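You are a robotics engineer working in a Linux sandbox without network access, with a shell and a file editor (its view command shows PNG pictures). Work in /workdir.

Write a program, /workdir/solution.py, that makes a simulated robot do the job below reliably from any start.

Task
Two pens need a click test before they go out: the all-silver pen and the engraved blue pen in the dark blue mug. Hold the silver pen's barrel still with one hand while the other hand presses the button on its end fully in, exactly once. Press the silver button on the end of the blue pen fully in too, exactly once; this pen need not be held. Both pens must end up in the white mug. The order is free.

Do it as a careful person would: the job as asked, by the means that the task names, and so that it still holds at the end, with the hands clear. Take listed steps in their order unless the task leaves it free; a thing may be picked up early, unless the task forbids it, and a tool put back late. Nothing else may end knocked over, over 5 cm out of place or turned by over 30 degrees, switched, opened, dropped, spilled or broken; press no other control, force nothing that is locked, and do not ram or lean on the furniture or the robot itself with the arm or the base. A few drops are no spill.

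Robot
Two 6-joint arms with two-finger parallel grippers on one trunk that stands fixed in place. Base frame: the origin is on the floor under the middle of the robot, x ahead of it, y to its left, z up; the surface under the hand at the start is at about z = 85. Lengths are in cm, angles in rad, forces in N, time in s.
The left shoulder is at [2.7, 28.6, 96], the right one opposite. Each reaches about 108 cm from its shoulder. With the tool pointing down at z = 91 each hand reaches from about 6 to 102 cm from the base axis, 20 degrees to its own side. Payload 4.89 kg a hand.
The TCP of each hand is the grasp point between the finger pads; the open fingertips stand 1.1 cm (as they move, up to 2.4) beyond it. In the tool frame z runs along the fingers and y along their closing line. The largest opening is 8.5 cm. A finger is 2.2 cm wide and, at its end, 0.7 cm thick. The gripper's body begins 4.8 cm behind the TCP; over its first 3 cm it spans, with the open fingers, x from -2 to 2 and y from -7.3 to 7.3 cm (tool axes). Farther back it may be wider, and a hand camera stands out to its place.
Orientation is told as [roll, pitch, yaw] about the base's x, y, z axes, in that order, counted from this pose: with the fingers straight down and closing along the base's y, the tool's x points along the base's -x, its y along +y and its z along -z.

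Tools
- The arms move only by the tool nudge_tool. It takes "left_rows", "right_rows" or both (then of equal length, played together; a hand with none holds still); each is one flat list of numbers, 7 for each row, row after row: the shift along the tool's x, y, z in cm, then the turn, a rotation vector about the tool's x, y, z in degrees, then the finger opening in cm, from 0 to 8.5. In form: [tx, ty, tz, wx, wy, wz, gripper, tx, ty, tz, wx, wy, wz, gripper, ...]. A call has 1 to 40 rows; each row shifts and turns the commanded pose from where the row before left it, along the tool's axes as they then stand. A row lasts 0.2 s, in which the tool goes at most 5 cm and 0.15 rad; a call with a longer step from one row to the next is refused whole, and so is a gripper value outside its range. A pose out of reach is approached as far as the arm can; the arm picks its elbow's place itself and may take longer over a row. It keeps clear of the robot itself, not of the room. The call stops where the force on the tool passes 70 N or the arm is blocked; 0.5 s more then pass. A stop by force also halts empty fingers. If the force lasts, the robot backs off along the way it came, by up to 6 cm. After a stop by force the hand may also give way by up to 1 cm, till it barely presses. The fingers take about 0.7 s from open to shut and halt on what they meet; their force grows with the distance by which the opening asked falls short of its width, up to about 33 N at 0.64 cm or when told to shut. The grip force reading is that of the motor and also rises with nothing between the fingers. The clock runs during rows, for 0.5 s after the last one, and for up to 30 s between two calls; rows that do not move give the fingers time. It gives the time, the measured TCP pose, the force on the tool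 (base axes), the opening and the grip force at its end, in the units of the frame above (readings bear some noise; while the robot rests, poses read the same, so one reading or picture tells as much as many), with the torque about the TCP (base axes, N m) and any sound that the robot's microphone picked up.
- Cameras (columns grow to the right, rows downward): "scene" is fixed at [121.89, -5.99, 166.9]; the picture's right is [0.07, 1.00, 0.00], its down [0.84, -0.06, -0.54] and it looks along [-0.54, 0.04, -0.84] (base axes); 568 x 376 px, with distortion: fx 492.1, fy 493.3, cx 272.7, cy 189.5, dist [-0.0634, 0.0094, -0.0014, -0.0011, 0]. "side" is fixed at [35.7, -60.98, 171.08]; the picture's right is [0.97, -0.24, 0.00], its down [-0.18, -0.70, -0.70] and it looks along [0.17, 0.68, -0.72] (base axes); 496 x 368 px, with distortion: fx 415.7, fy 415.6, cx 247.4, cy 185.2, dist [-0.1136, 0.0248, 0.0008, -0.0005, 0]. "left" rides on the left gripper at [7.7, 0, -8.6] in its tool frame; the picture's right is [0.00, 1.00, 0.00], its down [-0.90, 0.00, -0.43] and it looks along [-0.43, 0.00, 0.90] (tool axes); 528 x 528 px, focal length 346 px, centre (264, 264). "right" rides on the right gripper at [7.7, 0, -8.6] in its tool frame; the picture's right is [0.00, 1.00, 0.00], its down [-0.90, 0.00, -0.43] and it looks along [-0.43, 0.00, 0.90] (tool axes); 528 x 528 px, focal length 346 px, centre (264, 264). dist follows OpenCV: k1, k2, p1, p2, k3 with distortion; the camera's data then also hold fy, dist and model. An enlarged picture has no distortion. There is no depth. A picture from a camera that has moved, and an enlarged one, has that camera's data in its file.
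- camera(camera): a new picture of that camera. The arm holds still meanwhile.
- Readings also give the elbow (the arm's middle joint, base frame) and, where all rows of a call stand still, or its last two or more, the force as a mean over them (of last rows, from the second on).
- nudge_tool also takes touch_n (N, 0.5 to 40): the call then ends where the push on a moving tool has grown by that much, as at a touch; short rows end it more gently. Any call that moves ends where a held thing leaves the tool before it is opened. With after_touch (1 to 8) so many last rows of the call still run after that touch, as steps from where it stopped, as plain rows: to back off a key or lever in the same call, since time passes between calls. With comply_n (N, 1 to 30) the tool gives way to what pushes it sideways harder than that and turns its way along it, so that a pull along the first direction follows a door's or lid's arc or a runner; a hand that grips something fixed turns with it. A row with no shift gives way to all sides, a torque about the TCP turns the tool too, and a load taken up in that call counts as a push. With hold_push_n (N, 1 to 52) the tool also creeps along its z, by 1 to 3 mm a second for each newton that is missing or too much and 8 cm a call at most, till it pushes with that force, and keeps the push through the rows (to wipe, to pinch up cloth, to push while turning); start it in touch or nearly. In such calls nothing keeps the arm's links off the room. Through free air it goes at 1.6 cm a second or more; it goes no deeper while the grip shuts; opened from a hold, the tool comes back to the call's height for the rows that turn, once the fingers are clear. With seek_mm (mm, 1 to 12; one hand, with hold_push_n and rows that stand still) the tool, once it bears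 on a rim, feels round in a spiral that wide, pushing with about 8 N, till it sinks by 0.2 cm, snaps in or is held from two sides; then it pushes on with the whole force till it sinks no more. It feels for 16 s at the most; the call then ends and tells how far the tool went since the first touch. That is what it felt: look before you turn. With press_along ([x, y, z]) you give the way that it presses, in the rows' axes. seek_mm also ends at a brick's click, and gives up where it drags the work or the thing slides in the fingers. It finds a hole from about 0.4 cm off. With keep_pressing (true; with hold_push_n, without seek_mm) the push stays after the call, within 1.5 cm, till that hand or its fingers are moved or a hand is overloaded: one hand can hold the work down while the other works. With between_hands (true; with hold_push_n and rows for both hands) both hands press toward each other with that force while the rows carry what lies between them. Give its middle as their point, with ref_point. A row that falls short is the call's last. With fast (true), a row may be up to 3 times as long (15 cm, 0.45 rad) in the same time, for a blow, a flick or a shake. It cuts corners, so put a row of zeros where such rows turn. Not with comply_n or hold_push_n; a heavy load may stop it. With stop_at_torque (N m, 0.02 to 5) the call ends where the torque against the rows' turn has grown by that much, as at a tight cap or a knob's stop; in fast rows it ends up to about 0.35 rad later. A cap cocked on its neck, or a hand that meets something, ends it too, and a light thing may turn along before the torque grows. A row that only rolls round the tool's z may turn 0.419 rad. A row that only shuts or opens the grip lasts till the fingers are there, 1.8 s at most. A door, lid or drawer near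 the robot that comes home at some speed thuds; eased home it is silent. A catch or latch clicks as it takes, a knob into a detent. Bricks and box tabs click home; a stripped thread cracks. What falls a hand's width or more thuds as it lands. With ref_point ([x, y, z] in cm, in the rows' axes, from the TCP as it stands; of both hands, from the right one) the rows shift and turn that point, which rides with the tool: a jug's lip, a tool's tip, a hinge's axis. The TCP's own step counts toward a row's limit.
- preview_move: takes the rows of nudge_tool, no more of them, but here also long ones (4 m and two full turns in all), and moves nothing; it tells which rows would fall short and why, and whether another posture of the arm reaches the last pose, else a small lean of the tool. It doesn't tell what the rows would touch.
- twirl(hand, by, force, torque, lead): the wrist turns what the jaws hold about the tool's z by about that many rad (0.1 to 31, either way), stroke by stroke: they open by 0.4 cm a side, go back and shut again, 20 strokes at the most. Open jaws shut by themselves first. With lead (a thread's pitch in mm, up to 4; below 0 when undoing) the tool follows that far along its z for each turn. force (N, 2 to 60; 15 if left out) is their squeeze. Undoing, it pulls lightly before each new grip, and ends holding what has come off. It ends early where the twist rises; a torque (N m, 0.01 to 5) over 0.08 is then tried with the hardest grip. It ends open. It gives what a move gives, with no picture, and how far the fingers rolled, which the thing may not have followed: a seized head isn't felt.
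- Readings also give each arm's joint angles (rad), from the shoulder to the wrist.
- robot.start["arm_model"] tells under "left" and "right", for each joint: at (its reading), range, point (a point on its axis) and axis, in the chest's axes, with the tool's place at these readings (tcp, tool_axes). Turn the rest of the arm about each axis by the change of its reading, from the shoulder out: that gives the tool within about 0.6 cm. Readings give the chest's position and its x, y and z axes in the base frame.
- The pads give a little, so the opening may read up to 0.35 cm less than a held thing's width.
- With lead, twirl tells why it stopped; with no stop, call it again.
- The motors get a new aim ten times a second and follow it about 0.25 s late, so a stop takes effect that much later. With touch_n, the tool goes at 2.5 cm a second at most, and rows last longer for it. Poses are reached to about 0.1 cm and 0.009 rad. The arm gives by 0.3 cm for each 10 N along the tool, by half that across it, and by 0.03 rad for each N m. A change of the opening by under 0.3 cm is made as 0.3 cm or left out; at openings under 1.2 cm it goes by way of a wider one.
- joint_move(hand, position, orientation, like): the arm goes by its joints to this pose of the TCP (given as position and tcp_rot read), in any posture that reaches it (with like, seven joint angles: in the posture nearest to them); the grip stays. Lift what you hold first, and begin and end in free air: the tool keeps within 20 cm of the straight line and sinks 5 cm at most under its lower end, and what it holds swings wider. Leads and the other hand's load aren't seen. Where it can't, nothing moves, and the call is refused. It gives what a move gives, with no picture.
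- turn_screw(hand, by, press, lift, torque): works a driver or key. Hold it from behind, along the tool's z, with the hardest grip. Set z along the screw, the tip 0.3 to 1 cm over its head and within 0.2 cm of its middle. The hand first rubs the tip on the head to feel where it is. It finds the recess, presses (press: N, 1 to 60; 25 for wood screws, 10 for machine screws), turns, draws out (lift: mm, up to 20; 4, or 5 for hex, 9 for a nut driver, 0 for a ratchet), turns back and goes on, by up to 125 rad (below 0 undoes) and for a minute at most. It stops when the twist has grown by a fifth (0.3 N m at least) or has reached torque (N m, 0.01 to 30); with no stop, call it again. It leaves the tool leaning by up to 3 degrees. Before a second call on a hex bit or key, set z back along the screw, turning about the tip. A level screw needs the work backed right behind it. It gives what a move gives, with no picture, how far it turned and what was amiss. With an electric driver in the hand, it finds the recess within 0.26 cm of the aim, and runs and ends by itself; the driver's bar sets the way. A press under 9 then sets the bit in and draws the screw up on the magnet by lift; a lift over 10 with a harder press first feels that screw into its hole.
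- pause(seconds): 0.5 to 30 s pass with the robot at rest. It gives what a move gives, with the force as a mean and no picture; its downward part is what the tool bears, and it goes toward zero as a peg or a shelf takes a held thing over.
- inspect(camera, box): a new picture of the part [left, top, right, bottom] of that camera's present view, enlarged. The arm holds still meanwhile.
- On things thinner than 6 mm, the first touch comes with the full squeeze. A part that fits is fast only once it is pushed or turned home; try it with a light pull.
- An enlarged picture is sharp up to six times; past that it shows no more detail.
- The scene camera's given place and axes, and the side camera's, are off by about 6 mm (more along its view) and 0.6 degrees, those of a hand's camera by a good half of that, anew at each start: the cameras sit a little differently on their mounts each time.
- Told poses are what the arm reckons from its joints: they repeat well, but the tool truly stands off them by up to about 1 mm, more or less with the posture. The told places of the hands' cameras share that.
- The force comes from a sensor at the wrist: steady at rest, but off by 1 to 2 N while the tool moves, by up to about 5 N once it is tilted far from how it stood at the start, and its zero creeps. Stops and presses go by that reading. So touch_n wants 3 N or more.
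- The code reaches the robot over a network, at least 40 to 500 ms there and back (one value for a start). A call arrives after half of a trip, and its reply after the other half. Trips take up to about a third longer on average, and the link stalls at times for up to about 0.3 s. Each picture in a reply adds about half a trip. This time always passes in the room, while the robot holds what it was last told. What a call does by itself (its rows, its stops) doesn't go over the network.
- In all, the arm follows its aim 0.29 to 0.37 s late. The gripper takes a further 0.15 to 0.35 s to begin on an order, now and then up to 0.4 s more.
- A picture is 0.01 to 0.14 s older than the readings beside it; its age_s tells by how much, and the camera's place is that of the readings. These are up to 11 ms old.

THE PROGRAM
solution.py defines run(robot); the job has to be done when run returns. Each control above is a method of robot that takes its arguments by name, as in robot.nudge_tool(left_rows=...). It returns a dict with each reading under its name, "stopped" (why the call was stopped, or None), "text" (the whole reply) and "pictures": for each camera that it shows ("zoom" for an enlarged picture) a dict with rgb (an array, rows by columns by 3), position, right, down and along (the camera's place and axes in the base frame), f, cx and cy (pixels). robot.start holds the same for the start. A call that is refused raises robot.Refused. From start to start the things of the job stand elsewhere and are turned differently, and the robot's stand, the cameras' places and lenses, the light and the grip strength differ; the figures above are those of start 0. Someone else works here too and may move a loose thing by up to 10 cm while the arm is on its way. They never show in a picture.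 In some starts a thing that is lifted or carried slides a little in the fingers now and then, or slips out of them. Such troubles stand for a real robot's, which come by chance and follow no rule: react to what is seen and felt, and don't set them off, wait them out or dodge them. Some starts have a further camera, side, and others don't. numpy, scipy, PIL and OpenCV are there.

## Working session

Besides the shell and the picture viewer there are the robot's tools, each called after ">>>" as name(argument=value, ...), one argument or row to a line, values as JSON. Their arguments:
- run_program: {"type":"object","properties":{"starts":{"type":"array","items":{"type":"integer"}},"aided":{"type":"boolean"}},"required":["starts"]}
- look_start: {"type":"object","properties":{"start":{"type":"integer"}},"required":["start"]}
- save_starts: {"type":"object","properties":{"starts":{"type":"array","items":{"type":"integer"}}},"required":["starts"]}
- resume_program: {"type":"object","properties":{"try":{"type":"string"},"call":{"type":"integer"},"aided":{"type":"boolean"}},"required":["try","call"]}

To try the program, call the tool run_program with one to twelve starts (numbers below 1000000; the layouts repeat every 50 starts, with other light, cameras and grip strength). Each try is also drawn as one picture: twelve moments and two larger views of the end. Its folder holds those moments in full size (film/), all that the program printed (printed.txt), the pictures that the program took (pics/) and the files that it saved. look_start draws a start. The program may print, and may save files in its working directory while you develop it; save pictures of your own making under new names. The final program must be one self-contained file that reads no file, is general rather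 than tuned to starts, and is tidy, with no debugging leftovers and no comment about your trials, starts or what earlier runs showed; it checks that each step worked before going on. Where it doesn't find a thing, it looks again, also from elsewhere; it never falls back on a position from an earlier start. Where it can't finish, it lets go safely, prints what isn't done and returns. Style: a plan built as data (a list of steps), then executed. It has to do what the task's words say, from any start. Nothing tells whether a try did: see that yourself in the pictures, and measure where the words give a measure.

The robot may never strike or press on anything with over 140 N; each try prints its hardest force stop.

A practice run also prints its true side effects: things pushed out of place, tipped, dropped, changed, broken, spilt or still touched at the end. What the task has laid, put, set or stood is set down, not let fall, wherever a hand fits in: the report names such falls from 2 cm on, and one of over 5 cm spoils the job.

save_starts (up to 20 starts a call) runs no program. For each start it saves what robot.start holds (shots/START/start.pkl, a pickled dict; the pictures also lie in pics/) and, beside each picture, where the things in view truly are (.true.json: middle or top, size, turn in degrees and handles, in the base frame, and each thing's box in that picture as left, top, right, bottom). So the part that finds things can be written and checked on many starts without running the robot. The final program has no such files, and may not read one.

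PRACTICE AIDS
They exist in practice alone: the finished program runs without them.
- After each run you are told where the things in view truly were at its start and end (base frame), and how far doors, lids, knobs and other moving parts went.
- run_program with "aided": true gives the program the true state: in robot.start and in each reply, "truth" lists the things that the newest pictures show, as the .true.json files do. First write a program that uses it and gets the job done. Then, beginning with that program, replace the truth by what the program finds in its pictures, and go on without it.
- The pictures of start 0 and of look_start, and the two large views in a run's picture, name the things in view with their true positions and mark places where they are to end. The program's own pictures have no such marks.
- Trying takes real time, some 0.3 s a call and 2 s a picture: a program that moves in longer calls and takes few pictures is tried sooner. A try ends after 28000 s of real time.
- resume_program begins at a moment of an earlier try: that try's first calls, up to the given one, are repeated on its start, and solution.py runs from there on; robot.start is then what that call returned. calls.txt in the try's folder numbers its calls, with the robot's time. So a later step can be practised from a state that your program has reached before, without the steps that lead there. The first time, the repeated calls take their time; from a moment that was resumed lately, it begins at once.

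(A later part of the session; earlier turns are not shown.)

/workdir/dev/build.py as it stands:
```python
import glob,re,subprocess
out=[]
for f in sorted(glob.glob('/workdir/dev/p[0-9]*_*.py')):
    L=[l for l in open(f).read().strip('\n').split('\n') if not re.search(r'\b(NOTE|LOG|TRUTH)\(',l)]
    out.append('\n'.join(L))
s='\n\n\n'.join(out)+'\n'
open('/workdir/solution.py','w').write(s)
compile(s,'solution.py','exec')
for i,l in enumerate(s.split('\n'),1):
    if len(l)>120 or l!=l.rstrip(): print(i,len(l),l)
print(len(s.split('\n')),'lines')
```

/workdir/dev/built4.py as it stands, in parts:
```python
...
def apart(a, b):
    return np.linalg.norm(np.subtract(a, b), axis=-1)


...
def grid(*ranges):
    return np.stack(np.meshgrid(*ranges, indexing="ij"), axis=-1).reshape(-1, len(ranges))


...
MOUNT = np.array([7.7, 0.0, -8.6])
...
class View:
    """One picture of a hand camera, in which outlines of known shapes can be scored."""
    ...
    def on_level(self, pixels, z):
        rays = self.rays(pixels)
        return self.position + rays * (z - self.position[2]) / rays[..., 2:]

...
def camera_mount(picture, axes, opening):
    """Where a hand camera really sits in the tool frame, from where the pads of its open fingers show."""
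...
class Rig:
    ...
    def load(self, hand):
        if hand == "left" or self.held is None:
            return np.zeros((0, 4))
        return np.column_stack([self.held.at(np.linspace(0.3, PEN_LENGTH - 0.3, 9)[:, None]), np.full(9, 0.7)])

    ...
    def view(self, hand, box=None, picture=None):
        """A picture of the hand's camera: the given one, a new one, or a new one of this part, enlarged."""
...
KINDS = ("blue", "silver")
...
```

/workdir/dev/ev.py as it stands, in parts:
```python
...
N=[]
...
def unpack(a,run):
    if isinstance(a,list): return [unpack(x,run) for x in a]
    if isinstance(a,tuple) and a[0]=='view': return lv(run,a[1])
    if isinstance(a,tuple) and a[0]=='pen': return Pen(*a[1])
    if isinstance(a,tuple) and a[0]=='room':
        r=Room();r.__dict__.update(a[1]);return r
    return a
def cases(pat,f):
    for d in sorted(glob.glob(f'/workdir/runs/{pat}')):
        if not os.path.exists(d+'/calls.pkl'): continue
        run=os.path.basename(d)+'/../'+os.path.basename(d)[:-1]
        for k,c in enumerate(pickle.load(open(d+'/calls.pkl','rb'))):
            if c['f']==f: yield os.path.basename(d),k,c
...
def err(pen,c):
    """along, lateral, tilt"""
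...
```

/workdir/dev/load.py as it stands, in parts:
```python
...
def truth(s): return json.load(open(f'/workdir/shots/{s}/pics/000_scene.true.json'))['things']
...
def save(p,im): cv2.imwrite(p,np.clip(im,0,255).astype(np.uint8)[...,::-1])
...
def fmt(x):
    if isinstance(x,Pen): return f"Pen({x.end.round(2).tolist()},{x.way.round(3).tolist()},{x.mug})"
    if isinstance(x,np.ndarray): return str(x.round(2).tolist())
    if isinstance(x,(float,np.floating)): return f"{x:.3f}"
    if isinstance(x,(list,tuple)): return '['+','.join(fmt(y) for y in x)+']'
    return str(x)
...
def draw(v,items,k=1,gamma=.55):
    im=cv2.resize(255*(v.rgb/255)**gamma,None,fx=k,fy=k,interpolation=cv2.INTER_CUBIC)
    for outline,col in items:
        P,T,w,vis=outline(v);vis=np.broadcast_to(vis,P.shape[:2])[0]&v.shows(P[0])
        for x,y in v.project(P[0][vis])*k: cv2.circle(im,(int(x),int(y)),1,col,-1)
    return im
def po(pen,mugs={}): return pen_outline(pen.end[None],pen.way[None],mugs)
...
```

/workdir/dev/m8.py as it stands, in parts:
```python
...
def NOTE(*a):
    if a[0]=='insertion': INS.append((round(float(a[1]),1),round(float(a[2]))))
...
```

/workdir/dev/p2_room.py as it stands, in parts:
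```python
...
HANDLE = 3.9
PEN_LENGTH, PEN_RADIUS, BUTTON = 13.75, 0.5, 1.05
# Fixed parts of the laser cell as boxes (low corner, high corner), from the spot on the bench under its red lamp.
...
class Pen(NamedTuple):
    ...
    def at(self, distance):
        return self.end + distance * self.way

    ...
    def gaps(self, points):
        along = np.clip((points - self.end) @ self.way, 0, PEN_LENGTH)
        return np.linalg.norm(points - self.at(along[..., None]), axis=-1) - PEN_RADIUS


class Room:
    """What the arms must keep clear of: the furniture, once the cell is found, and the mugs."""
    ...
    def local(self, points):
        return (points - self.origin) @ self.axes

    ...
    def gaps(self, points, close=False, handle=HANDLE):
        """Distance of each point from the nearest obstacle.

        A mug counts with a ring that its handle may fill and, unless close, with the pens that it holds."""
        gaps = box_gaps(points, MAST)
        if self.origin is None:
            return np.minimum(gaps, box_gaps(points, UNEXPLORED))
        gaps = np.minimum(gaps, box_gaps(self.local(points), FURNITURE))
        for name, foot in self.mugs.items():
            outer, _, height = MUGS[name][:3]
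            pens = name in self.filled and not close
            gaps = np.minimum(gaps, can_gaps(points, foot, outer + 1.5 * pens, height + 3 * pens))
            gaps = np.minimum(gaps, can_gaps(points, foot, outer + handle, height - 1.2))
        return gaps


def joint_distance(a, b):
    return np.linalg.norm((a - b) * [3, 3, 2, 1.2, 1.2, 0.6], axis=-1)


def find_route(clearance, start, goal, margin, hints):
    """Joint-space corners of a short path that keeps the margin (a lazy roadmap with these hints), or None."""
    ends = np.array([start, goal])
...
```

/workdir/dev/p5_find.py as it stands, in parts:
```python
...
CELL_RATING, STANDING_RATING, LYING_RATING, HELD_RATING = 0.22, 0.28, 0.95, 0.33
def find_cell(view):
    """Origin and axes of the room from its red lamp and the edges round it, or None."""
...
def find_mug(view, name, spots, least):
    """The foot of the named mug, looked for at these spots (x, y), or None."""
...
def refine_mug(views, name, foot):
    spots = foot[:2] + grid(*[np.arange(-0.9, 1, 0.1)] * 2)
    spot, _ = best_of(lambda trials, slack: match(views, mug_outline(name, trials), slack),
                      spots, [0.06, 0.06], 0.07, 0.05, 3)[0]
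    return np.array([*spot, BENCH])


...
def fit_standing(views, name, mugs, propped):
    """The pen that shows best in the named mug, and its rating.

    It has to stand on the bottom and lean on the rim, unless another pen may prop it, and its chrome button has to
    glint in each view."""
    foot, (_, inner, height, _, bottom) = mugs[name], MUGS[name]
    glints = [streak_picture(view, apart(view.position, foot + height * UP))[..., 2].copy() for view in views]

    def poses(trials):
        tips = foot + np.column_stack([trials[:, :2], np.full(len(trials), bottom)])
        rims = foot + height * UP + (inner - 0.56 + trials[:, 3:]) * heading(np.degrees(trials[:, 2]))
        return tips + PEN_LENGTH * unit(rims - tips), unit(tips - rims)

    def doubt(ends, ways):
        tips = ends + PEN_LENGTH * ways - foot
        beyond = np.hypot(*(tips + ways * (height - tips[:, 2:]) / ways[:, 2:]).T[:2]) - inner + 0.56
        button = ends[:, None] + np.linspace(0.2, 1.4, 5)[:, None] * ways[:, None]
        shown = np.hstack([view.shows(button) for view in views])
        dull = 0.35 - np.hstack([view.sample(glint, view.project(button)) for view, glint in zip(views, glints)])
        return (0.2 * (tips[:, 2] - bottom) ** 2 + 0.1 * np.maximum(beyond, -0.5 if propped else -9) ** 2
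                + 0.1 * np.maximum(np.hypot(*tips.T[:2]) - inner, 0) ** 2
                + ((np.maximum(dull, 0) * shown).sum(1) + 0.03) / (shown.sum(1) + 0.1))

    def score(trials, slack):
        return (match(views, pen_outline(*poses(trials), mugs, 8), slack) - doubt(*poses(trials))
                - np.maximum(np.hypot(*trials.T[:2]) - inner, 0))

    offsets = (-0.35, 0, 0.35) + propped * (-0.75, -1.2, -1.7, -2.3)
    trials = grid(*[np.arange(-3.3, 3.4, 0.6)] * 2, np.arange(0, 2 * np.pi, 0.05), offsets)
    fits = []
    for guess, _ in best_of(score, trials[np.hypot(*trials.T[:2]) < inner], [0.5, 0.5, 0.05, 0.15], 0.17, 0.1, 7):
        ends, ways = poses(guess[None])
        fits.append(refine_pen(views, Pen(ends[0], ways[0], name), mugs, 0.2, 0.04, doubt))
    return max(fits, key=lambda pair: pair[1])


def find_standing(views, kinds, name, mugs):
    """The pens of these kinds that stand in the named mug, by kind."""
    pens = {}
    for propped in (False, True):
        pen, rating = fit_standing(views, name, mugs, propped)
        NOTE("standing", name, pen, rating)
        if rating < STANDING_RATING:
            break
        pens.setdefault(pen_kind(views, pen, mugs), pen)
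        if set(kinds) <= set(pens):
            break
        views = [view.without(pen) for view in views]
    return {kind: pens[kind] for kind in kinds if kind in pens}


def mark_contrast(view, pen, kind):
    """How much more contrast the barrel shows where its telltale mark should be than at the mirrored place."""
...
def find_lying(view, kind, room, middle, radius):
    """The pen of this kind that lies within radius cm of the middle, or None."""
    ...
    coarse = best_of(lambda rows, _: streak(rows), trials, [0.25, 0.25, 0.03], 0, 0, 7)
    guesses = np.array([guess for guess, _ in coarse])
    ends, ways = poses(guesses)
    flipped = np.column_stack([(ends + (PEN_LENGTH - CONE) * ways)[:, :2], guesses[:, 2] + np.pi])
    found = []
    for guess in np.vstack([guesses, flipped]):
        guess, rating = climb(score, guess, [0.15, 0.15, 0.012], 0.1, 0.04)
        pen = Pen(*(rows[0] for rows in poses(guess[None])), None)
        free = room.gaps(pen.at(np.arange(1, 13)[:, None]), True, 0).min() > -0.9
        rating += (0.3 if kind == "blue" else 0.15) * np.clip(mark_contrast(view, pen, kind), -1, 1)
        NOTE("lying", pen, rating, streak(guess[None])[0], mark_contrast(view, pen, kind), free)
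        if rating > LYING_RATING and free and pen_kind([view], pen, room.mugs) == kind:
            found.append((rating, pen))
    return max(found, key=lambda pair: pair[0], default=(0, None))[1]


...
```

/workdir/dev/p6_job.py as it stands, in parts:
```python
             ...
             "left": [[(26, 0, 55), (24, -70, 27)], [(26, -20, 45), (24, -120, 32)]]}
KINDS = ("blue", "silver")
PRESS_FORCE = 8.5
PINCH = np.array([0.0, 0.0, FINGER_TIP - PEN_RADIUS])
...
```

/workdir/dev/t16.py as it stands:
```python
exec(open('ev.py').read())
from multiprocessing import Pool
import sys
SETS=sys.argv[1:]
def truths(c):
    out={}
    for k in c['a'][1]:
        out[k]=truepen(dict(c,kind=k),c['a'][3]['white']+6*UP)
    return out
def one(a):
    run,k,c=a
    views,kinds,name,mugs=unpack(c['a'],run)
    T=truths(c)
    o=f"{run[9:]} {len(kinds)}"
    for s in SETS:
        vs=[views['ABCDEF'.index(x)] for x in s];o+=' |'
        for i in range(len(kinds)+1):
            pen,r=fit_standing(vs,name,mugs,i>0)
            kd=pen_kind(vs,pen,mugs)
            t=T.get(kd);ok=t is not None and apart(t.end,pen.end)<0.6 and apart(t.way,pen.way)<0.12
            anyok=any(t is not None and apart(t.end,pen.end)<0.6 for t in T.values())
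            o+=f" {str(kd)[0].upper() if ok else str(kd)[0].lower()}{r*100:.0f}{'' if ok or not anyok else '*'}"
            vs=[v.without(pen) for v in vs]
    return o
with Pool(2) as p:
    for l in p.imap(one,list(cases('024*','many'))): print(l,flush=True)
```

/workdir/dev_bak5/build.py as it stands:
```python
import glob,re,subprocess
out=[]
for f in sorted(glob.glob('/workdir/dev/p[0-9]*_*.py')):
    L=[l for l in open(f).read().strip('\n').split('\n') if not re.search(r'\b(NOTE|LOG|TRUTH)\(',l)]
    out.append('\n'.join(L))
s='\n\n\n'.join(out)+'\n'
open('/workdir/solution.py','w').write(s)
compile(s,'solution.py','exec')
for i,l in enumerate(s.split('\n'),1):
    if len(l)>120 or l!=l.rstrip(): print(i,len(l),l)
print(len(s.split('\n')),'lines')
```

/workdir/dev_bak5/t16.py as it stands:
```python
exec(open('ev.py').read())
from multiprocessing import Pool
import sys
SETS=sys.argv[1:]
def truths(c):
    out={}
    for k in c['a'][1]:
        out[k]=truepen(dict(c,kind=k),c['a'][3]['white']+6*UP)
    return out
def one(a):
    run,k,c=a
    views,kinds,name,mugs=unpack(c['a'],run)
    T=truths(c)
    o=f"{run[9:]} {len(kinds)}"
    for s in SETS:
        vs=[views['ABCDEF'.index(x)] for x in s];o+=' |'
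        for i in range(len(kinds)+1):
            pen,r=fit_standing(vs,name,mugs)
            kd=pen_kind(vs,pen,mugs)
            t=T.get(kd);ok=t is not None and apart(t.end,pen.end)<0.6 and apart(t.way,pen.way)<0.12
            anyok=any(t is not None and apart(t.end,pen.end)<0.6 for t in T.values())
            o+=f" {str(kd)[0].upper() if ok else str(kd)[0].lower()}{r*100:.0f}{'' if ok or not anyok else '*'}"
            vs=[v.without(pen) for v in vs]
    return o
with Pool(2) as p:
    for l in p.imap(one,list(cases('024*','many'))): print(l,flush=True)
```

View /workdir/v/f.png

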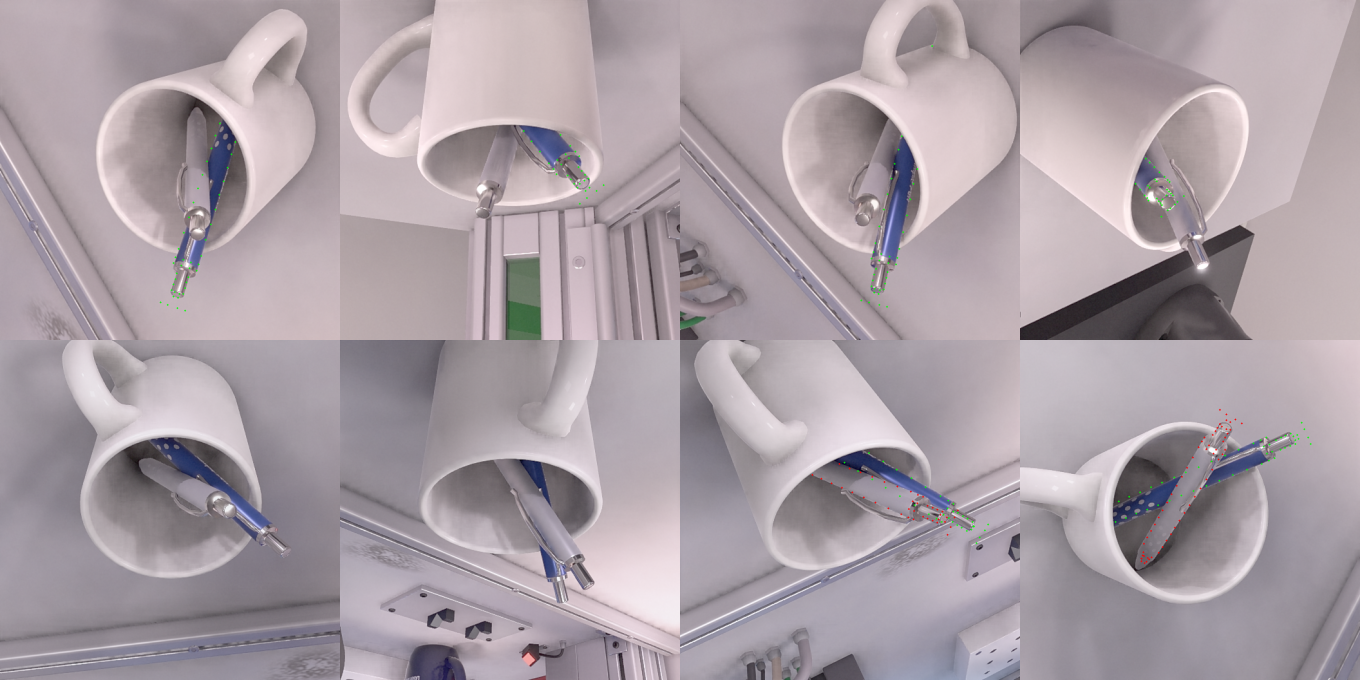

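```bash
cd /workdir/dev && cat /workdir/runs/027_start5019/pics/188_zoom.json; cat /workdir/runs/027_start5019/pics/187_left.json; cat > t27.py <<'E'
exec(open('ev.py').read())
CAM=np.array([[0,1,0],[-0.903,0,-0.43],[-0.43,0,0.903]])
def pic(run,name):
    d=json.load(open(f'/workdir/runs/{run}/pics/{name}.json'));d['rgb']=cv2.imread(f'/workdir/runs/{run}/pics/{name}.png')[...,::-1]
    d.update(f=d.get('f',d.get('fx')));return d
def tool(d): return np.array([d['right'],d['down'],d['along']]).T@CAM
MT={}
def jv(run,name,hand):
    if (run,hand) not in MT:
        d=pic(run,'000_'+hand);MT[run,hand]=camera_mount(d,tool(d),8.53)[0]
    d=pic(run,name)
    return View(d,np.array(d['position'],float)+tool(d)@(MT[run,hand]-MOUNT))
if __name__=='__main__':
  ims=[]
  for pair,h in (((188,191),'left'),((194,198),'left'),((204,207),'right'),((210,214),'right')):
    vs=[jv('027_start5019',f'{n}_zoom',h) for n in pair]
    foot=np.array([40.6,-18.6,85]);foot=refine_mug(vs,'white',foot);foot=refine_mug(vs,'white',foot);N.clear()
    t=time.time();p=find_standing(vs,KINDS,'white',dict(white=foot));print(pair,fmt(foot),[fmt(n[1:]) for n in N],time.time()-t)
    ims+=[cv2.resize(draw(v,[(po(q,dict(white=foot)),(255,0,0) if k=='silver' else (0,255,0)) for k,q in p.items()]),(340,340),interpolation=cv2.INTER_AREA) for v in vs]
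  print(MT)
  save('/workdir/v/f.png',np.vstack([np.hstack(ims[:4]),np.hstack(ims[4:])]))
E
python t27.py
```

```text
{"position": [26.16, -18.35, 115.14], "right": [-0.7068, 0.5039, -0.4965], "down": [0.4131, 0.8638, 0.2887], "along": [0.5743, -0.001, -0.8186], "f": 921.3, "cx": 266.7, "cy": 264.0, "age_s": 0.038}{"position": [26.14, -18.38, 115.15], "right": [-0.7069, 0.5035, -0.4967], "down": [0.4124, 0.864, 0.2891], "along": [0.5747, -0.0004, -0.8184], "f": 345.5, "cx": 264.0, "cy": 264.0, "age_s": 0.016}(188, 191) [40.62, -18.41, 85.0] ['[white,Pen([41.81, -13.82, 97.16],[-0.211, -0.53, -0.821],white),0.392]', '[2.576]', '[white,Pen([38.81, -16.0, 97.75],[0.277, -0.394, -0.876],white),0.265]'] 6.490220069885254
(194, 198) [40.68, -18.25, 85.0] ['[white,Pen([41.72, -13.71, 97.13],[-0.193, -0.54, -0.819],white),0.290]', '[2.524]', '[white,Pen([38.56, -15.84, 97.76],[0.277, -0.382, -0.882],white),0.268]'] 7.201078653335571
(204, 207) [40.83, -18.5, 85.0] ['[white,Pen([41.96, -13.91, 97.12],[-0.235, -0.534, -0.812],white),0.304]', '[2.454]', '[white,Pen([38.91, -16.0, 97.87],[0.326, -0.322, -0.889],white),0.395]', '[1.032]'] 7.532433748245239
(210, 214) [40.85, -18.52, 85.0] ['[white,Pen([41.94, -13.97, 97.18],[-0.222, -0.522, -0.824],white),0.363]', '[2.604]', '[white,Pen([38.83, -15.97, 97.87],[0.327, -0.342, -0.881],white),0.308]', '[1.023]'] 7.733506917953491
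{('027_start5019', 'left'): array([ 7.9953718 , -0.04559632, -9.27656083]), ('027_start5019', 'right'): array([ 7.51944589, -0.15707791, -7.99301208])}
```

```bash
cd /workdir/dev && time python t16.py BE EF
```

```text
3024 1 | B51 n19* | B48 s19
3024 2 | S32 B36 s18 | B30 s31* s23
3075 1 | B45 s15 | B44 s17
3126 1 | B41 s7 | B37 s5
3126 2 | B37 s40* s18 | B39 S38 s10
3177 2 | B50 S31 s28 | B44 S37 s21
3228 1 | B43 s15 | B36 s14
3228 2 | B43 s47* s16 | B34 S37 n15
3330 1 | B47 s14 | B41 s14
3330 2 | B46 S39 s24 | B42 S33 n22
3381 2 | S40 B35 n15 | B33 s27 n17
3432 1 | B41 s5 | B40 s10
3483 1 | B47 s11 | B39 s11
3483 2 | S38 B41 n16* | S44 B39 s19
3585 1 | B40 n14* | B35 s20*
3585 2 | B42 s27 S32 | B38 S35 s21
real	3m22.660s
user	6m20.880s
sys	0m1.122s
```

```bash
cd /workdir/dev && python - <<'E'
s=open('p5_find.py').read()
s=s.replace('''np.maximum(beyond, -0.5 if propped else -9) ** 2''','''(np.maximum(beyond, 0) if propped else beyond) ** 2''')
s=s.replace('''    offsets = (-0.35, 0, 0.35) + propped * (-0.75, -1.2, -1.7, -2.3)
''','''    offsets = (-0.75, -1.2, -1.7, -2.3) if propped else (-0.35, 0, 0.35)
''')
s=s.replace('''    for propped in (False, True):
        pen, rating = fit_standing(views, name, mugs, propped)
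        NOTE("standing", name, pen, rating)
''','''    for _ in KINDS:
        pen, rating = fit_standing(views, name, mugs, False)
        NOTE("standing", name, pen, rating)
        if rating < STANDING_RATING and name == "white":
            pen, rating = fit_standing(views, name, mugs, True)
            NOTE("propped", name, pen, rating)
''')
s=s.replace('''    It has to stand on the bottom and lean on the rim, unless another pen may prop it, and its chrome button has to
    glint in each view."""''','''    It has to stand on the bottom and lean on the rim, unless it is propped on another pen, and its chrome button
    has to glint in each view."""''')
open('p5_find.py','w').write(s)
s=open('p6_job.py').read()
s=s.replace('KINDS = ("blue", "silver")\n','')
open('p6_job.py','w').write(s)
s=open('p2_room.py').read()
s=s.replace('PEN_LENGTH, PEN_RADIUS, BUTTON','KINDS = ("blue", "silver")\nPEN_LENGTH, PEN_RADIUS, BUTTON')
open('p2_room.py','w').write(s)
s=open('t16.py').read()
s=s.replace("pen,r=fit_standing(vs,name,mugs,i>0)","pen,r=fit_standing(vs,name,mugs,False)\n            if r<.28: o+=f' ({r*100:.0f})';pen,r=fit_standing(vs,name,mugs,True)")
open('t16.py','w').write(s)
E
python t27.py; time python t16.py BE EF
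```

```text
(188, 191) [40.62, -18.41, 85.0] ['[white,Pen([41.81, -13.82, 97.16],[-0.211, -0.53, -0.821],white),0.392]', '[2.576]', '[white,Pen([41.12, -13.87, 97.61],[0.082, -0.488, -0.869],white),0.112]', '[white,Pen([38.81, -16.0, 97.75],[0.277, -0.394, -0.876],white),0.290]', '[0.938]'] 9.022215604782104
(194, 198) [40.68, -18.25, 85.0] ['[white,Pen([41.72, -13.71, 97.13],[-0.193, -0.54, -0.819],white),0.290]', '[2.524]', '[white,Pen([40.93, -13.7, 98.09],[0.085, -0.434, -0.897],white),0.229]', '[white,Pen([38.56, -15.84, 97.76],[0.277, -0.382, -0.882],white),0.293]', '[0.949]'] 8.582541942596436
(204, 207) [40.83, -18.5, 85.0] ['[white,Pen([41.96, -13.91, 97.12],[-0.235, -0.534, -0.812],white),0.304]', '[2.454]', '[white,Pen([40.85, -14.11, 96.92],[0.149, -0.539, -0.829],white),0.166]', '[white,Pen([38.85, -16.05, 97.9],[0.375, -0.27, -0.887],white),0.432]', '[1.038]'] 8.474734783172607
(210, 214) [40.85, -18.52, 85.0] ['[white,Pen([41.94, -13.97, 97.18],[-0.222, -0.522, -0.824],white),0.363]', '[2.604]', '[white,Pen([40.93, -14.69, 98.62],[0.169, -0.185, -0.968],white),0.163]', '[white,Pen([38.8, -15.99, 97.99],[0.322, -0.336, -0.885],white),0.334]', '[1.026]'] 8.613324642181396
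{('027_start5019', 'left'): array([ 7.9953718 , -0.04559632, -9.27656083]), ('027_start5019', 'right'): array([ 7.51944589, -0.15707791, -7.99301208])}
3024 1 | B51 (19) s19 | B48 (19) s18
3024 2 | S32 B36 (16) s21 | B30 s31* (20) s25
3075 1 | B45 (15) s18 | B44 (17) s6
3126 1 | B41 (4) s7 | B37 (5) s6
3126 2 | B37 s40* (18) s18 | B39 S38 (10) s13
3177 2 | B50 S31 s28 | B44 S37 (22) s15
3228 1 | B43 (15) s15 | B36 (14) s15
3228 2 | B43 s47* (13) s21 | B34 S37 (15) s7
3330 1 | B47 (14) s13 | B41 (14) s6
3330 2 | B46 S39 (24) s24 | B42 S33 (22) s13
3381 2 | S40 B35 (15) s10 | B33 s31* (18) n18
3432 1 | B41 (5) s5 | B40 (10) s13
3483 1 | B47 (11) s12 | B39 (13) s10
3483 2 | S38 B41 (16) s16 | S44 B39 (19) s17
3585 1 | B40 (17) s17 | B35 (20) n17*
3585 2 | B42 S29 (24) s25 | B38 S35 (21) s18
real	3m3.790s
user	5m42.077s
sys	0m1.999s
```

```bash
cd /workdir/dev && python - <<'E'
s=open('p2_room.py').read()
s=s.replace('''        return gaps


def joint_distance''','''        return gaps

    def hides(self, points, eye):
        """Which points on the bench lie behind a mug or tall furniture, as seen from the eye."""
        rays = (eye - points) / (eye[2] - points[:, 2:])
        return self.gaps(points + np.arange(3, 14)[:, None, None] * rays, True, 0).min(0) < 0.2


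def joint_distance''')
open('p2_room.py','w').write(s)
s=open('p5_find.py').read()
s=s.replace('''        free = room.gaps(pen.at(np.arange(1, 13)[:, None]), True, 0).min() > -0.9
''','''        barrel = pen.at(np.arange(1, 13)[:, None])
        free = room.gaps(barrel, True, 0).min() > -0.9 and room.hides(barrel, view.position).mean() < 0.6
''')
s=s.replace('''mark_contrast(view, pen, kind), free)''','''mark_contrast(view, pen, kind), room.hides(barrel, view.position).mean(), free)''')
open('p5_find.py','w').write(s)
E
cat > t28.py <<'E'
exec(open('t27.py').read().split("if __name__")[0])
run='027_start5019'
room=Room();room.origin,room.axes=find_cell(jv(run,'000_right','right')) or find_cell(jv(run,'000_left','left'))
vs=[jv(run,n,'right') for n in('012_zoom','017_zoom')]
T=[t for t in truth(19) if 'mug' in t['name']];print(T)
b=np.array([[t for t in T if 'white' not in t['name']][0]['centre'][:2]+[85]][0],float)
b=find_mug(jv(run,'011_right','right'),'blue',b[:2]+grid(*[np.arange(-5,5,.4)]*2),.2)
room.mugs=dict(white=np.array([40.7,-18.4,85]),blue=b);print(room.origin,b)
for f in sorted(glob.glob(f'/workdir/runs/{run}/pics/*_right.png')+glob.glob(f'/workdir/runs/{run}/pics/*_left.png')):
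    n=os.path.basename(f)[:-4]
    if int(n[:3])<215: continue
    v=jv(run,n,n[4:]);mid=v.on_level(v.centre,85);N.clear()
    p=find_lying(v,'silver',room,mid,17)
    L=sorted([x for x in N if x[0]=='lying'],key=lambda x:-x[2])
    print(n,fmt(room.local(mid)),fmt(p),[fmt([x[2],x[5],x[6]]) for x in L[:3]],'best free',fmt(max([x[2] for x in L if x[6]],default=0)),flush=True)
E
python t28.py
```

```text
[{'name': 'mug', 'centre': [39.2, -19.2, 89.7], 'size': [11.6, 7.8, 9.5], 'yaw': -156.0, 'tilt': 0, 'foot_top_z': [85.0, 94.5], 'handles': [[34.3, -21.4, 90.5]], 'box': [290, 206, 321, 249]}]
[74.62441943 18.55756256 85.        ] NoneTraceback (most recent call last):
  File "/workdir/dev/t28.py", line 13, in <module>
    p=find_lying(v,'silver',room,mid,17)
  File "/workdir/dev/p5_find.py", line 271, in find_lying
    spots, turns = spots[room.gaps(spots, True, 0) > -0.5, :2], np.arange(0, 2 * np.pi, 0.05)
                         ~~~~~~~~~^^^^^^^^^^^^^^^^
  File "/workdir/dev/p2_room.py", line 115, in gaps
    gaps = np.minimum(gaps, can_gaps(points, foot, outer + 1.5 * pens, height + 3 * pens))
                            ~~~~~~~~^^^^^^^^^^^^^^^^^^^^^^^^^^^^^^^^^^^^^^^^^^^^^^^^^^^^^
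  File "/workdir/dev/p2_room.py", line 50, in can_gaps
    out = np.linalg.norm(points[..., :2] - foot[:2], axis=-1) - radius
                                           ~~~~^^^^
TypeError: 'NoneType' object is not subscriptable
```

```bash
cd /workdir/dev && python - <<'E'
s=open('t28.py').read()
a=s.index("T=[t for");b=s.index("room.mugs=")
s=s[:a]+"v=jv(run,'011_right','right');b=find_mug(v,'blue',v.on_level(v.centre,95)[:2]+grid(*[np.arange(-8,8,.4)]*2),.2)\n"+s[b:]
open('t28.py','w').write(s)
E
python t28.py
```

```text
[74.62441943 18.55756256 85.        ] [84.9709462  10.03675506 85.        ]
216_right [-32.8, -37.45, 0.0] None ['[0.885,0.833,False]', '[0.871,0.333,False]', '[0.862,0.583,True]'] best free 0.862
218_right [-33.24, -48.38, 0.0] None ['[1.087,0.750,False]', '[0.821,0.917,False]', '[0.802,0.500,True]'] best free 0.802
221_right [-33.06, -24.47, 0.0] None ['[0.785,0.000,True]', '[0.777,0.583,False]', '[0.774,0.667,False]'] best free 0.785
223_right [-4.3, -40.43, 0.0] None ['[0.752,0.000,True]', '[0.746,0.833,False]', '[0.726,0.833,False]'] best free 0.752
227_right [-0.97, -25.6, 0.0] None ['[0.790,0.000,False]', '[0.782,0.000,True]', '[0.687,0.000,True]'] best free 0.782
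231_left [-32.8, -0.1, 0.0] None ['[0.599,0.000,True]', '[0.592,0.000,True]', '[0.589,0.000,True]'] best free 0.599
236_right [-5.81, -7.53, 0.0] None ['[0.873,0.000,True]', '[0.873,0.000,True]', '[0.699,0.000,True]'] best free 0.873
240_right [9.85, -31.66, 0.0] None ['[0.823,0.000,True]', '[0.767,0.000,True]', '[0.766,0.000,True]'] best free 0.823
244_right [17.45, -9.8, 0.0] None ['[0.904,0.417,False]', '[0.796,0.333,False]', '[0.741,0.083,True]'] best free 0.741
248_right [21.7, 3.11, 0.0] None ['[1.007,1.000,False]', '[1.007,1.000,False]', '[1.006,1.000,False]'] best free 0.559
251_right [24.83, -5.81, 0.0] Pen([115.84, 10.85, 85.5],[-0.78, -0.625, 0.0],None) ['[0.972,0.000,True]', '[0.865,0.000,True]', '[0.846,0.000,True]'] best free 0.972
255_right [16.81, -5.35, 0.0] None ['[0.929,0.333,False]', '[0.880,0.917,False]', '[0.879,0.917,False]'] best free 0.869
258_right [8.12, -9.63, 0.0] None ['[1.132,1.000,False]', '[0.923,0.583,True]', '[0.919,1.000,False]'] best free 0.923
262_left [-32.7, 21.77, 0.0] None ['[0.650,0.000,True]', '[0.629,0.000,True]', '[0.616,0.000,True]'] best free 0.650
265_right [-27.27, -38.03, 0.0] None ['[0.956,0.833,False]', '[0.753,0.583,True]', '[0.698,0.750,False]'] best free 0.753
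269_right [-23.66, -26.71, 0.0] None ['[0.803,0.333,True]', '[0.767,1.000,False]', '[0.729,0.500,True]'] best free 0.803
273_right [-20.52, -34.42, 0.0] None ['[0.860,0.833,False]', '[0.842,0.917,False]', '[0.776,0.000,True]'] best free 0.776
276_right [-30.18, -34.5, 0.0] None ['[1.117,0.750,False]', '[0.988,0.750,False]', '[0.987,0.750,False]'] best free 0.857
279_right [-32.9, -37.41, 0.0] None ['[0.933,0.833,False]', '[0.913,0.333,False]', '[0.849,0.000,True]'] best free 0.849
282_right [-33.21, -48.2, 0.0] None ['[1.117,0.750,False]', '[1.070,0.750,False]', '[0.822,0.833,False]'] best free 0.809
284_right [-33.01, -24.46, 0.0] None ['[0.775,0.583,False]', '[0.739,0.000,True]', '[0.738,0.250,True]'] best free 0.739
286_right [-4.1, -40.41, 0.0] None ['[0.746,0.833,False]', '[0.735,0.000,True]', '[0.722,0.833,False]'] best free 0.735
290_right [-1.18, -25.57, 0.0] None ['[0.830,0.000,False]', '[0.828,0.000,False]', '[0.711,0.000,True]'] best free 0.711
294_left [-33.09, -0.08, 0.0] None ['[0.836,0.000,True]', '[0.723,0.000,True]', '[0.685,0.000,True]'] best free 0.836
298_right [-5.73, -7.62, 0.0] None ['[0.924,0.000,True]', '[0.918,0.000,True]', '[0.783,0.000,True]'] best free 0.924
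302_right [9.7, -31.55, 0.0] None ['[0.803,0.000,True]', '[0.783,0.000,True]', '[0.782,0.000,True]'] best free 0.803
305_right [17.47, -9.67, 0.0] None ['[0.931,0.333,False]', '[0.832,0.750,False]', '[0.779,0.917,False]'] best free 0.754
309_right [21.64, 3.16, 0.0] None ['[1.007,1.000,False]', '[1.006,1.000,False]', '[1.005,1.000,False]'] best free 0
313_right [24.83, -5.88, 0.0] Pen([115.91, 10.67, 85.5],[-0.786, -0.618, 0.0],None) ['[0.979,0.000,True]', '[0.852,0.000,True]', '[0.836,0.000,True]'] best free 0.979
316_right [16.74, -5.22, 0.0] None ['[0.845,0.917,False]', '[0.844,0.917,False]', '[0.844,0.917,False]'] best free 0.834
319_right [8.15, -9.68, 0.0] None ['[1.107,1.000,False]', '[0.924,0.500,True]', '[0.901,0.583,True]'] best free 0.924
323_right [16.17, -10.41, 0.0] Pen([88.33, 19.45, 85.5],[-0.874, -0.486, 0.0],None) ['[1.031,0.417,True]', '[0.999,0.667,False]', '[0.999,0.667,False]'] best free 1.031
327_right [7.73, -2.56, 0.0] Pen([80.81, 34.94, 85.5],[-0.432, -0.902, 0.0],None) ['[0.990,0.000,True]', '[0.989,0.000,True]', '[0.989,0.000,True]'] best free 0.990
332_right [3.29, 10.31, 0.0] Pen([80.83, 35.0, 85.5],[-0.424, -0.906, 0.0],None) ['[1.007,0.000,True]', '[1.007,0.000,True]', '[1.006,0.000,True]'] best free 1.007
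```

```bash
cd /workdir/dev && cat > t14.py <<'E'
exec(open('/workdir/dev/ev.py').read())
from multiprocessing import Pool
def one(a):
    run,k,c=a;N.clear();a=unpack(c['a'],run);pen=find_lying(*a);e=err(pen,c) if c['truth'] else None
    L=[n for n in N if n[0]=='lying']
    same=[n for n in L if pen is not None and n[1] is pen]
    other=[n for n in L if not n[-1] and n[2]>.95 and (pen is None or apart(n[1].at(7),pen.at(7))>2)]
    return run,k,a[1],pen,e,(same[0][2] if same else 0),(same[0][5] if same else 0),[(n[2],n[5]) for n in other[:1]],c.get('r')
C=[c for pat in sys.argv[1:] for c in cases(pat,'find_lying')]
print(len(C),C[0][2].keys())
with Pool(2) as p: R=p.map(one,C,1)
for run,k,kind,pen,e,b,h,o,r in R:
    if pen is None or h>0 or b<1.15 or o or (e is not None and np.nanmax(np.abs(e[:2]))>.4): print(run,k,kind,fmt(pen),fmt(e),fmt(b),fmt(h),fmt(o),r is not None)
print(len(R),np.percentile([r[5] for r in R if r[5]],[0,5,25,50]))
E
time timeout 570 python t14.py '019*' '02*'
```

```text
235 dict_keys(['f', 'a', 'truth', 'kind'])
019_start35 7 blue Pen([103.46, -12.19, 85.5],[-0.535, 0.845, 0.0],None) None 1.497 0.000 [[0.996,0.750]] False
019_start35 9 blue None None 0 0 [] False
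019_start35 10 blue None None 0 0 [] False
019_start35 11 blue None None 0 0 [] False
019_start35 14 blue None None 0 0 [] False
019_start35 15 blue None None 0 0 [] False
019_start35 21 blue Pen([103.49, -12.21, 85.5],[-0.534, 0.845, 0.0],None) None 1.508 0.000 [[1.060,0.917]] False
019_start35 23 blue None None 0 0 [] False
019_start35 24 blue None None 0 0 [] False
019_start35 25 blue None None 0 0 [] False
019_start35 28 blue None None 0 0 [] False
019_start35 29 blue None None 0 0 [] False
019_start35 35 blue Pen([103.43, -12.27, 85.5],[-0.53, 0.848, 0.0],None) None 1.505 0.000 [[0.961,0.917]] False
019_start35 37 blue None None 0 0 [] False
019_start35 38 blue None None 0 0 [] False
019_start35 39 blue None None 0 0 [] False
019_start35 42 blue None None 0 0 [] False
019_start35 43 blue None None 0 0 [] False
019_start35 49 blue None None 0 0 [[1.094,0.000]] False
019_start35 51 blue None None 0 0 [] False
019_start35 52 blue None None 0 0 [] False
019_start35 53 blue None None 0 0 [] False
019_start35 56 blue None None 0 0 [] False
019_start35 57 blue None None 0 0 [] False
019_start35 63 blue None None 0 0 [[0.978,0.917]] False
019_start35 65 blue None None 0 0 [] False
019_start35 66 blue None None 0 0 [] False
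019_start35 67 blue None None 0 0 [] False
019_start35 70 blue None None 0 0 [] False
019_start35 71 blue None None 0 0 [] False
021_start12 5 silver None None 0 0 [] False
021_start15 3 blue Pen([99.56, -17.59, 85.5],[-0.569, 0.822, 0.0],None) [0.06, 0.14, 1.4] 1.649 0.000 [[1.268,1.000]] False
021_start15 4 blue Pen([99.54, -17.57, 85.5],[-0.57, 0.822, 0.0],None) [0.08, 0.15, 1.33] 1.645 0.000 [[1.246,1.000]] False
021_start15 5 blue Pen([99.56, -17.62, 85.5],[-0.569, 0.822, 0.0],None) [0.03, 0.16, 1.4] 1.654 0.000 [[1.224,1.000]] False
021_start15 6 blue Pen([99.54, -17.58, 85.5],[-0.57, 0.822, 0.0],None) [0.08, 0.15, 1.32] 1.645 0.000 [[1.240,1.000]] False
022_start15 5 blue Pen([43.41, -3.21, 85.5],[0.362, -0.932, 0.0],None) [-0.55, 0.1, 0.08] 1.808 0.000 [] False
022_start3 2 blue Pen([75.78, 2.95, 85.5],[0.022, -1.0, 0.0],None) None 1.071 0.000 [] False
022_start3 3 blue None None 0 0 [] False
022_start3 4 blue None None 0 0 [] False
022_start3 9 blue None None 0 0 [] False
022_start3 10 blue None None 0 0 [] False
022_start3 11 blue None None 0 0 [] False
022_start3 12 blue None None 0 0 [] False
022_start3 13 blue None None 0 0 [] False
022_start3 14 blue None None 0 0 [] False
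022_start3 15 blue None None 0 0 [] False
022_start3 16 blue Pen([75.8, 2.97, 85.5],[0.02, -1.0, 0.0],None) None 1.039 0.000 [] False
022_start3 17 blue None None 0 0 [] False
022_start3 18 blue None None 0 0 [] False
022_start3 23 blue None None 0 0 [] False
022_start3 24 blue None None 0 0 [] False
022_start3 25 blue None None 0 0 [] False
022_start3 26 blue None None 0 0 [] False
022_start3 27 blue None None 0 0 [] False
022_start3 28 blue None None 0 0 [] False
022_start3 29 blue None None 0 0 [] False
022_start3 30 blue None None 0 0 [] False
022_start3 31 blue None None 0 0 [] False
022_start3 32 blue None None 0 0 [] False
022_start3 35 blue None None 0 0 [] False
022_start3 38 blue None None 0 0 [] False
022_start3 39 blue None None 0 0 [] False
022_start3 40 blue None None 0 0 [] False
022_start3 41 blue None None 0 0 [] False
022_start3 42 blue None None 0 0 [] False
022_start3 43 blue None None 0 0 [] False
022_start3 44 blue Pen([75.77, 3.0, 85.5],[0.023, -1.0, 0.0],None) None 1.016 0.000 [] False
022_start3 45 blue None None 0 0 [] False
022_start3 46 blue None None 0 0 [] False
022_start3 49 blue None None 0 0 [] False
022_start3 52 blue None None 0 0 [] False
022_start3 53 blue None None 0 0 [] False
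022_start3 54 blue None None 0 0 [] False
022_start3 55 blue None None 0 0 [] False
022_start3 56 blue None None 0 0 [] False
022_start3 57 blue None None 0 0 [] False
022_start3 58 blue None None 0 0 [] False
022_start3 59 blue None None 0 0 [] False
022_start3 60 blue None None 0 0 [] False
022_start3 63 blue None None 0 0 [] False
022_start3 66 blue None None 0 0 [] False
022_start3 67 blue None None 0 0 [] False
022_start3 68 blue None None 0 0 [] False
022_start3 69 blue None None 0 0 [] False
022_start3 70 blue None None 0 0 [] False
022_start3 71 blue None None 0 0 [] False
235 [1.01617575 1.22957036 1.30157763 1.38727117]
real	5m52.419s
user	11m25.247s
sys	0m12.581s
```

```bash
cd /workdir/dev && sed -i 's/view.position).mean() < 0.6/view.position).mean() < 0.4/' p5_find.py && python build.py && cp ../solution.py built5.py && diff built4.py built5.py
```

```text
1582 lines
165a166
> KINDS = ("blue", "silver")
275a277,281
>     def hides(self, points, eye):
>         """Which points on the bench lie behind a mug or tall furniture, as seen from the eye."""
>         rays = (eye - points) / (eye[2] - points[:, 2:])
>         return self.gaps(points + np.arange(3, 14)[:, None, None] * rays, True, 0).min(0) < 0.2
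> 
880c886
< def fit_standing(views, name, mugs):
---
> def fit_standing(views, name, mugs, propped):
883c889,890
<     It has to stand on the bottom and lean on the rim, and its chrome button has to glint in each view."""
---
>     It has to stand on the bottom and lean on the rim, unless it is propped on another pen, and its chrome button
>     has to glint in each view."""
894c901
<         rims = tips + ways * (height - tips[:, 2:]) / ways[:, 2:]
---
>         beyond = np.hypot(*(tips + ways * (height - tips[:, 2:]) / ways[:, 2:]).T[:2]) - inner + 0.56
898c905
<         return (0.2 * (tips[:, 2] - bottom) ** 2 + 0.1 * (np.hypot(*rims.T[:2]) - inner + 0.56) ** 2
---
>         return (0.2 * (tips[:, 2] - bottom) ** 2 + 0.1 * (np.maximum(beyond, 0) if propped else beyond) ** 2
906c913,914
<     trials = grid(*[np.arange(-3.3, 3.4, 0.6)] * 2, np.arange(0, 2 * np.pi, 0.05), (-0.35, 0, 0.35))
---
>     offsets = (-0.75, -1.2, -1.7, -2.3) if propped else (-0.35, 0, 0.35)
>     trials = grid(*[np.arange(-3.3, 3.4, 0.6)] * 2, np.arange(0, 2 * np.pi, 0.05), offsets)
917,918c925,928
<     for _ in range(2):
<         pen, rating = fit_standing(views, name, mugs)
---
>     for _ in KINDS:
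>         pen, rating = fit_standing(views, name, mugs, False)
>         if rating < STANDING_RATING and name == "white":
>             pen, rating = fit_standing(views, name, mugs, True)
994c1004,1005
<         free = room.gaps(pen.at(np.arange(1, 13)[:, None]), True, 0).min() > -0.9
---
>         barrel = pen.at(np.arange(1, 13)[:, None])
>         free = room.gaps(barrel, True, 0).min() > -0.9 and room.hides(barrel, view.position).mean() < 0.4
1048d1058
< KINDS = ("blue", "silver")
```

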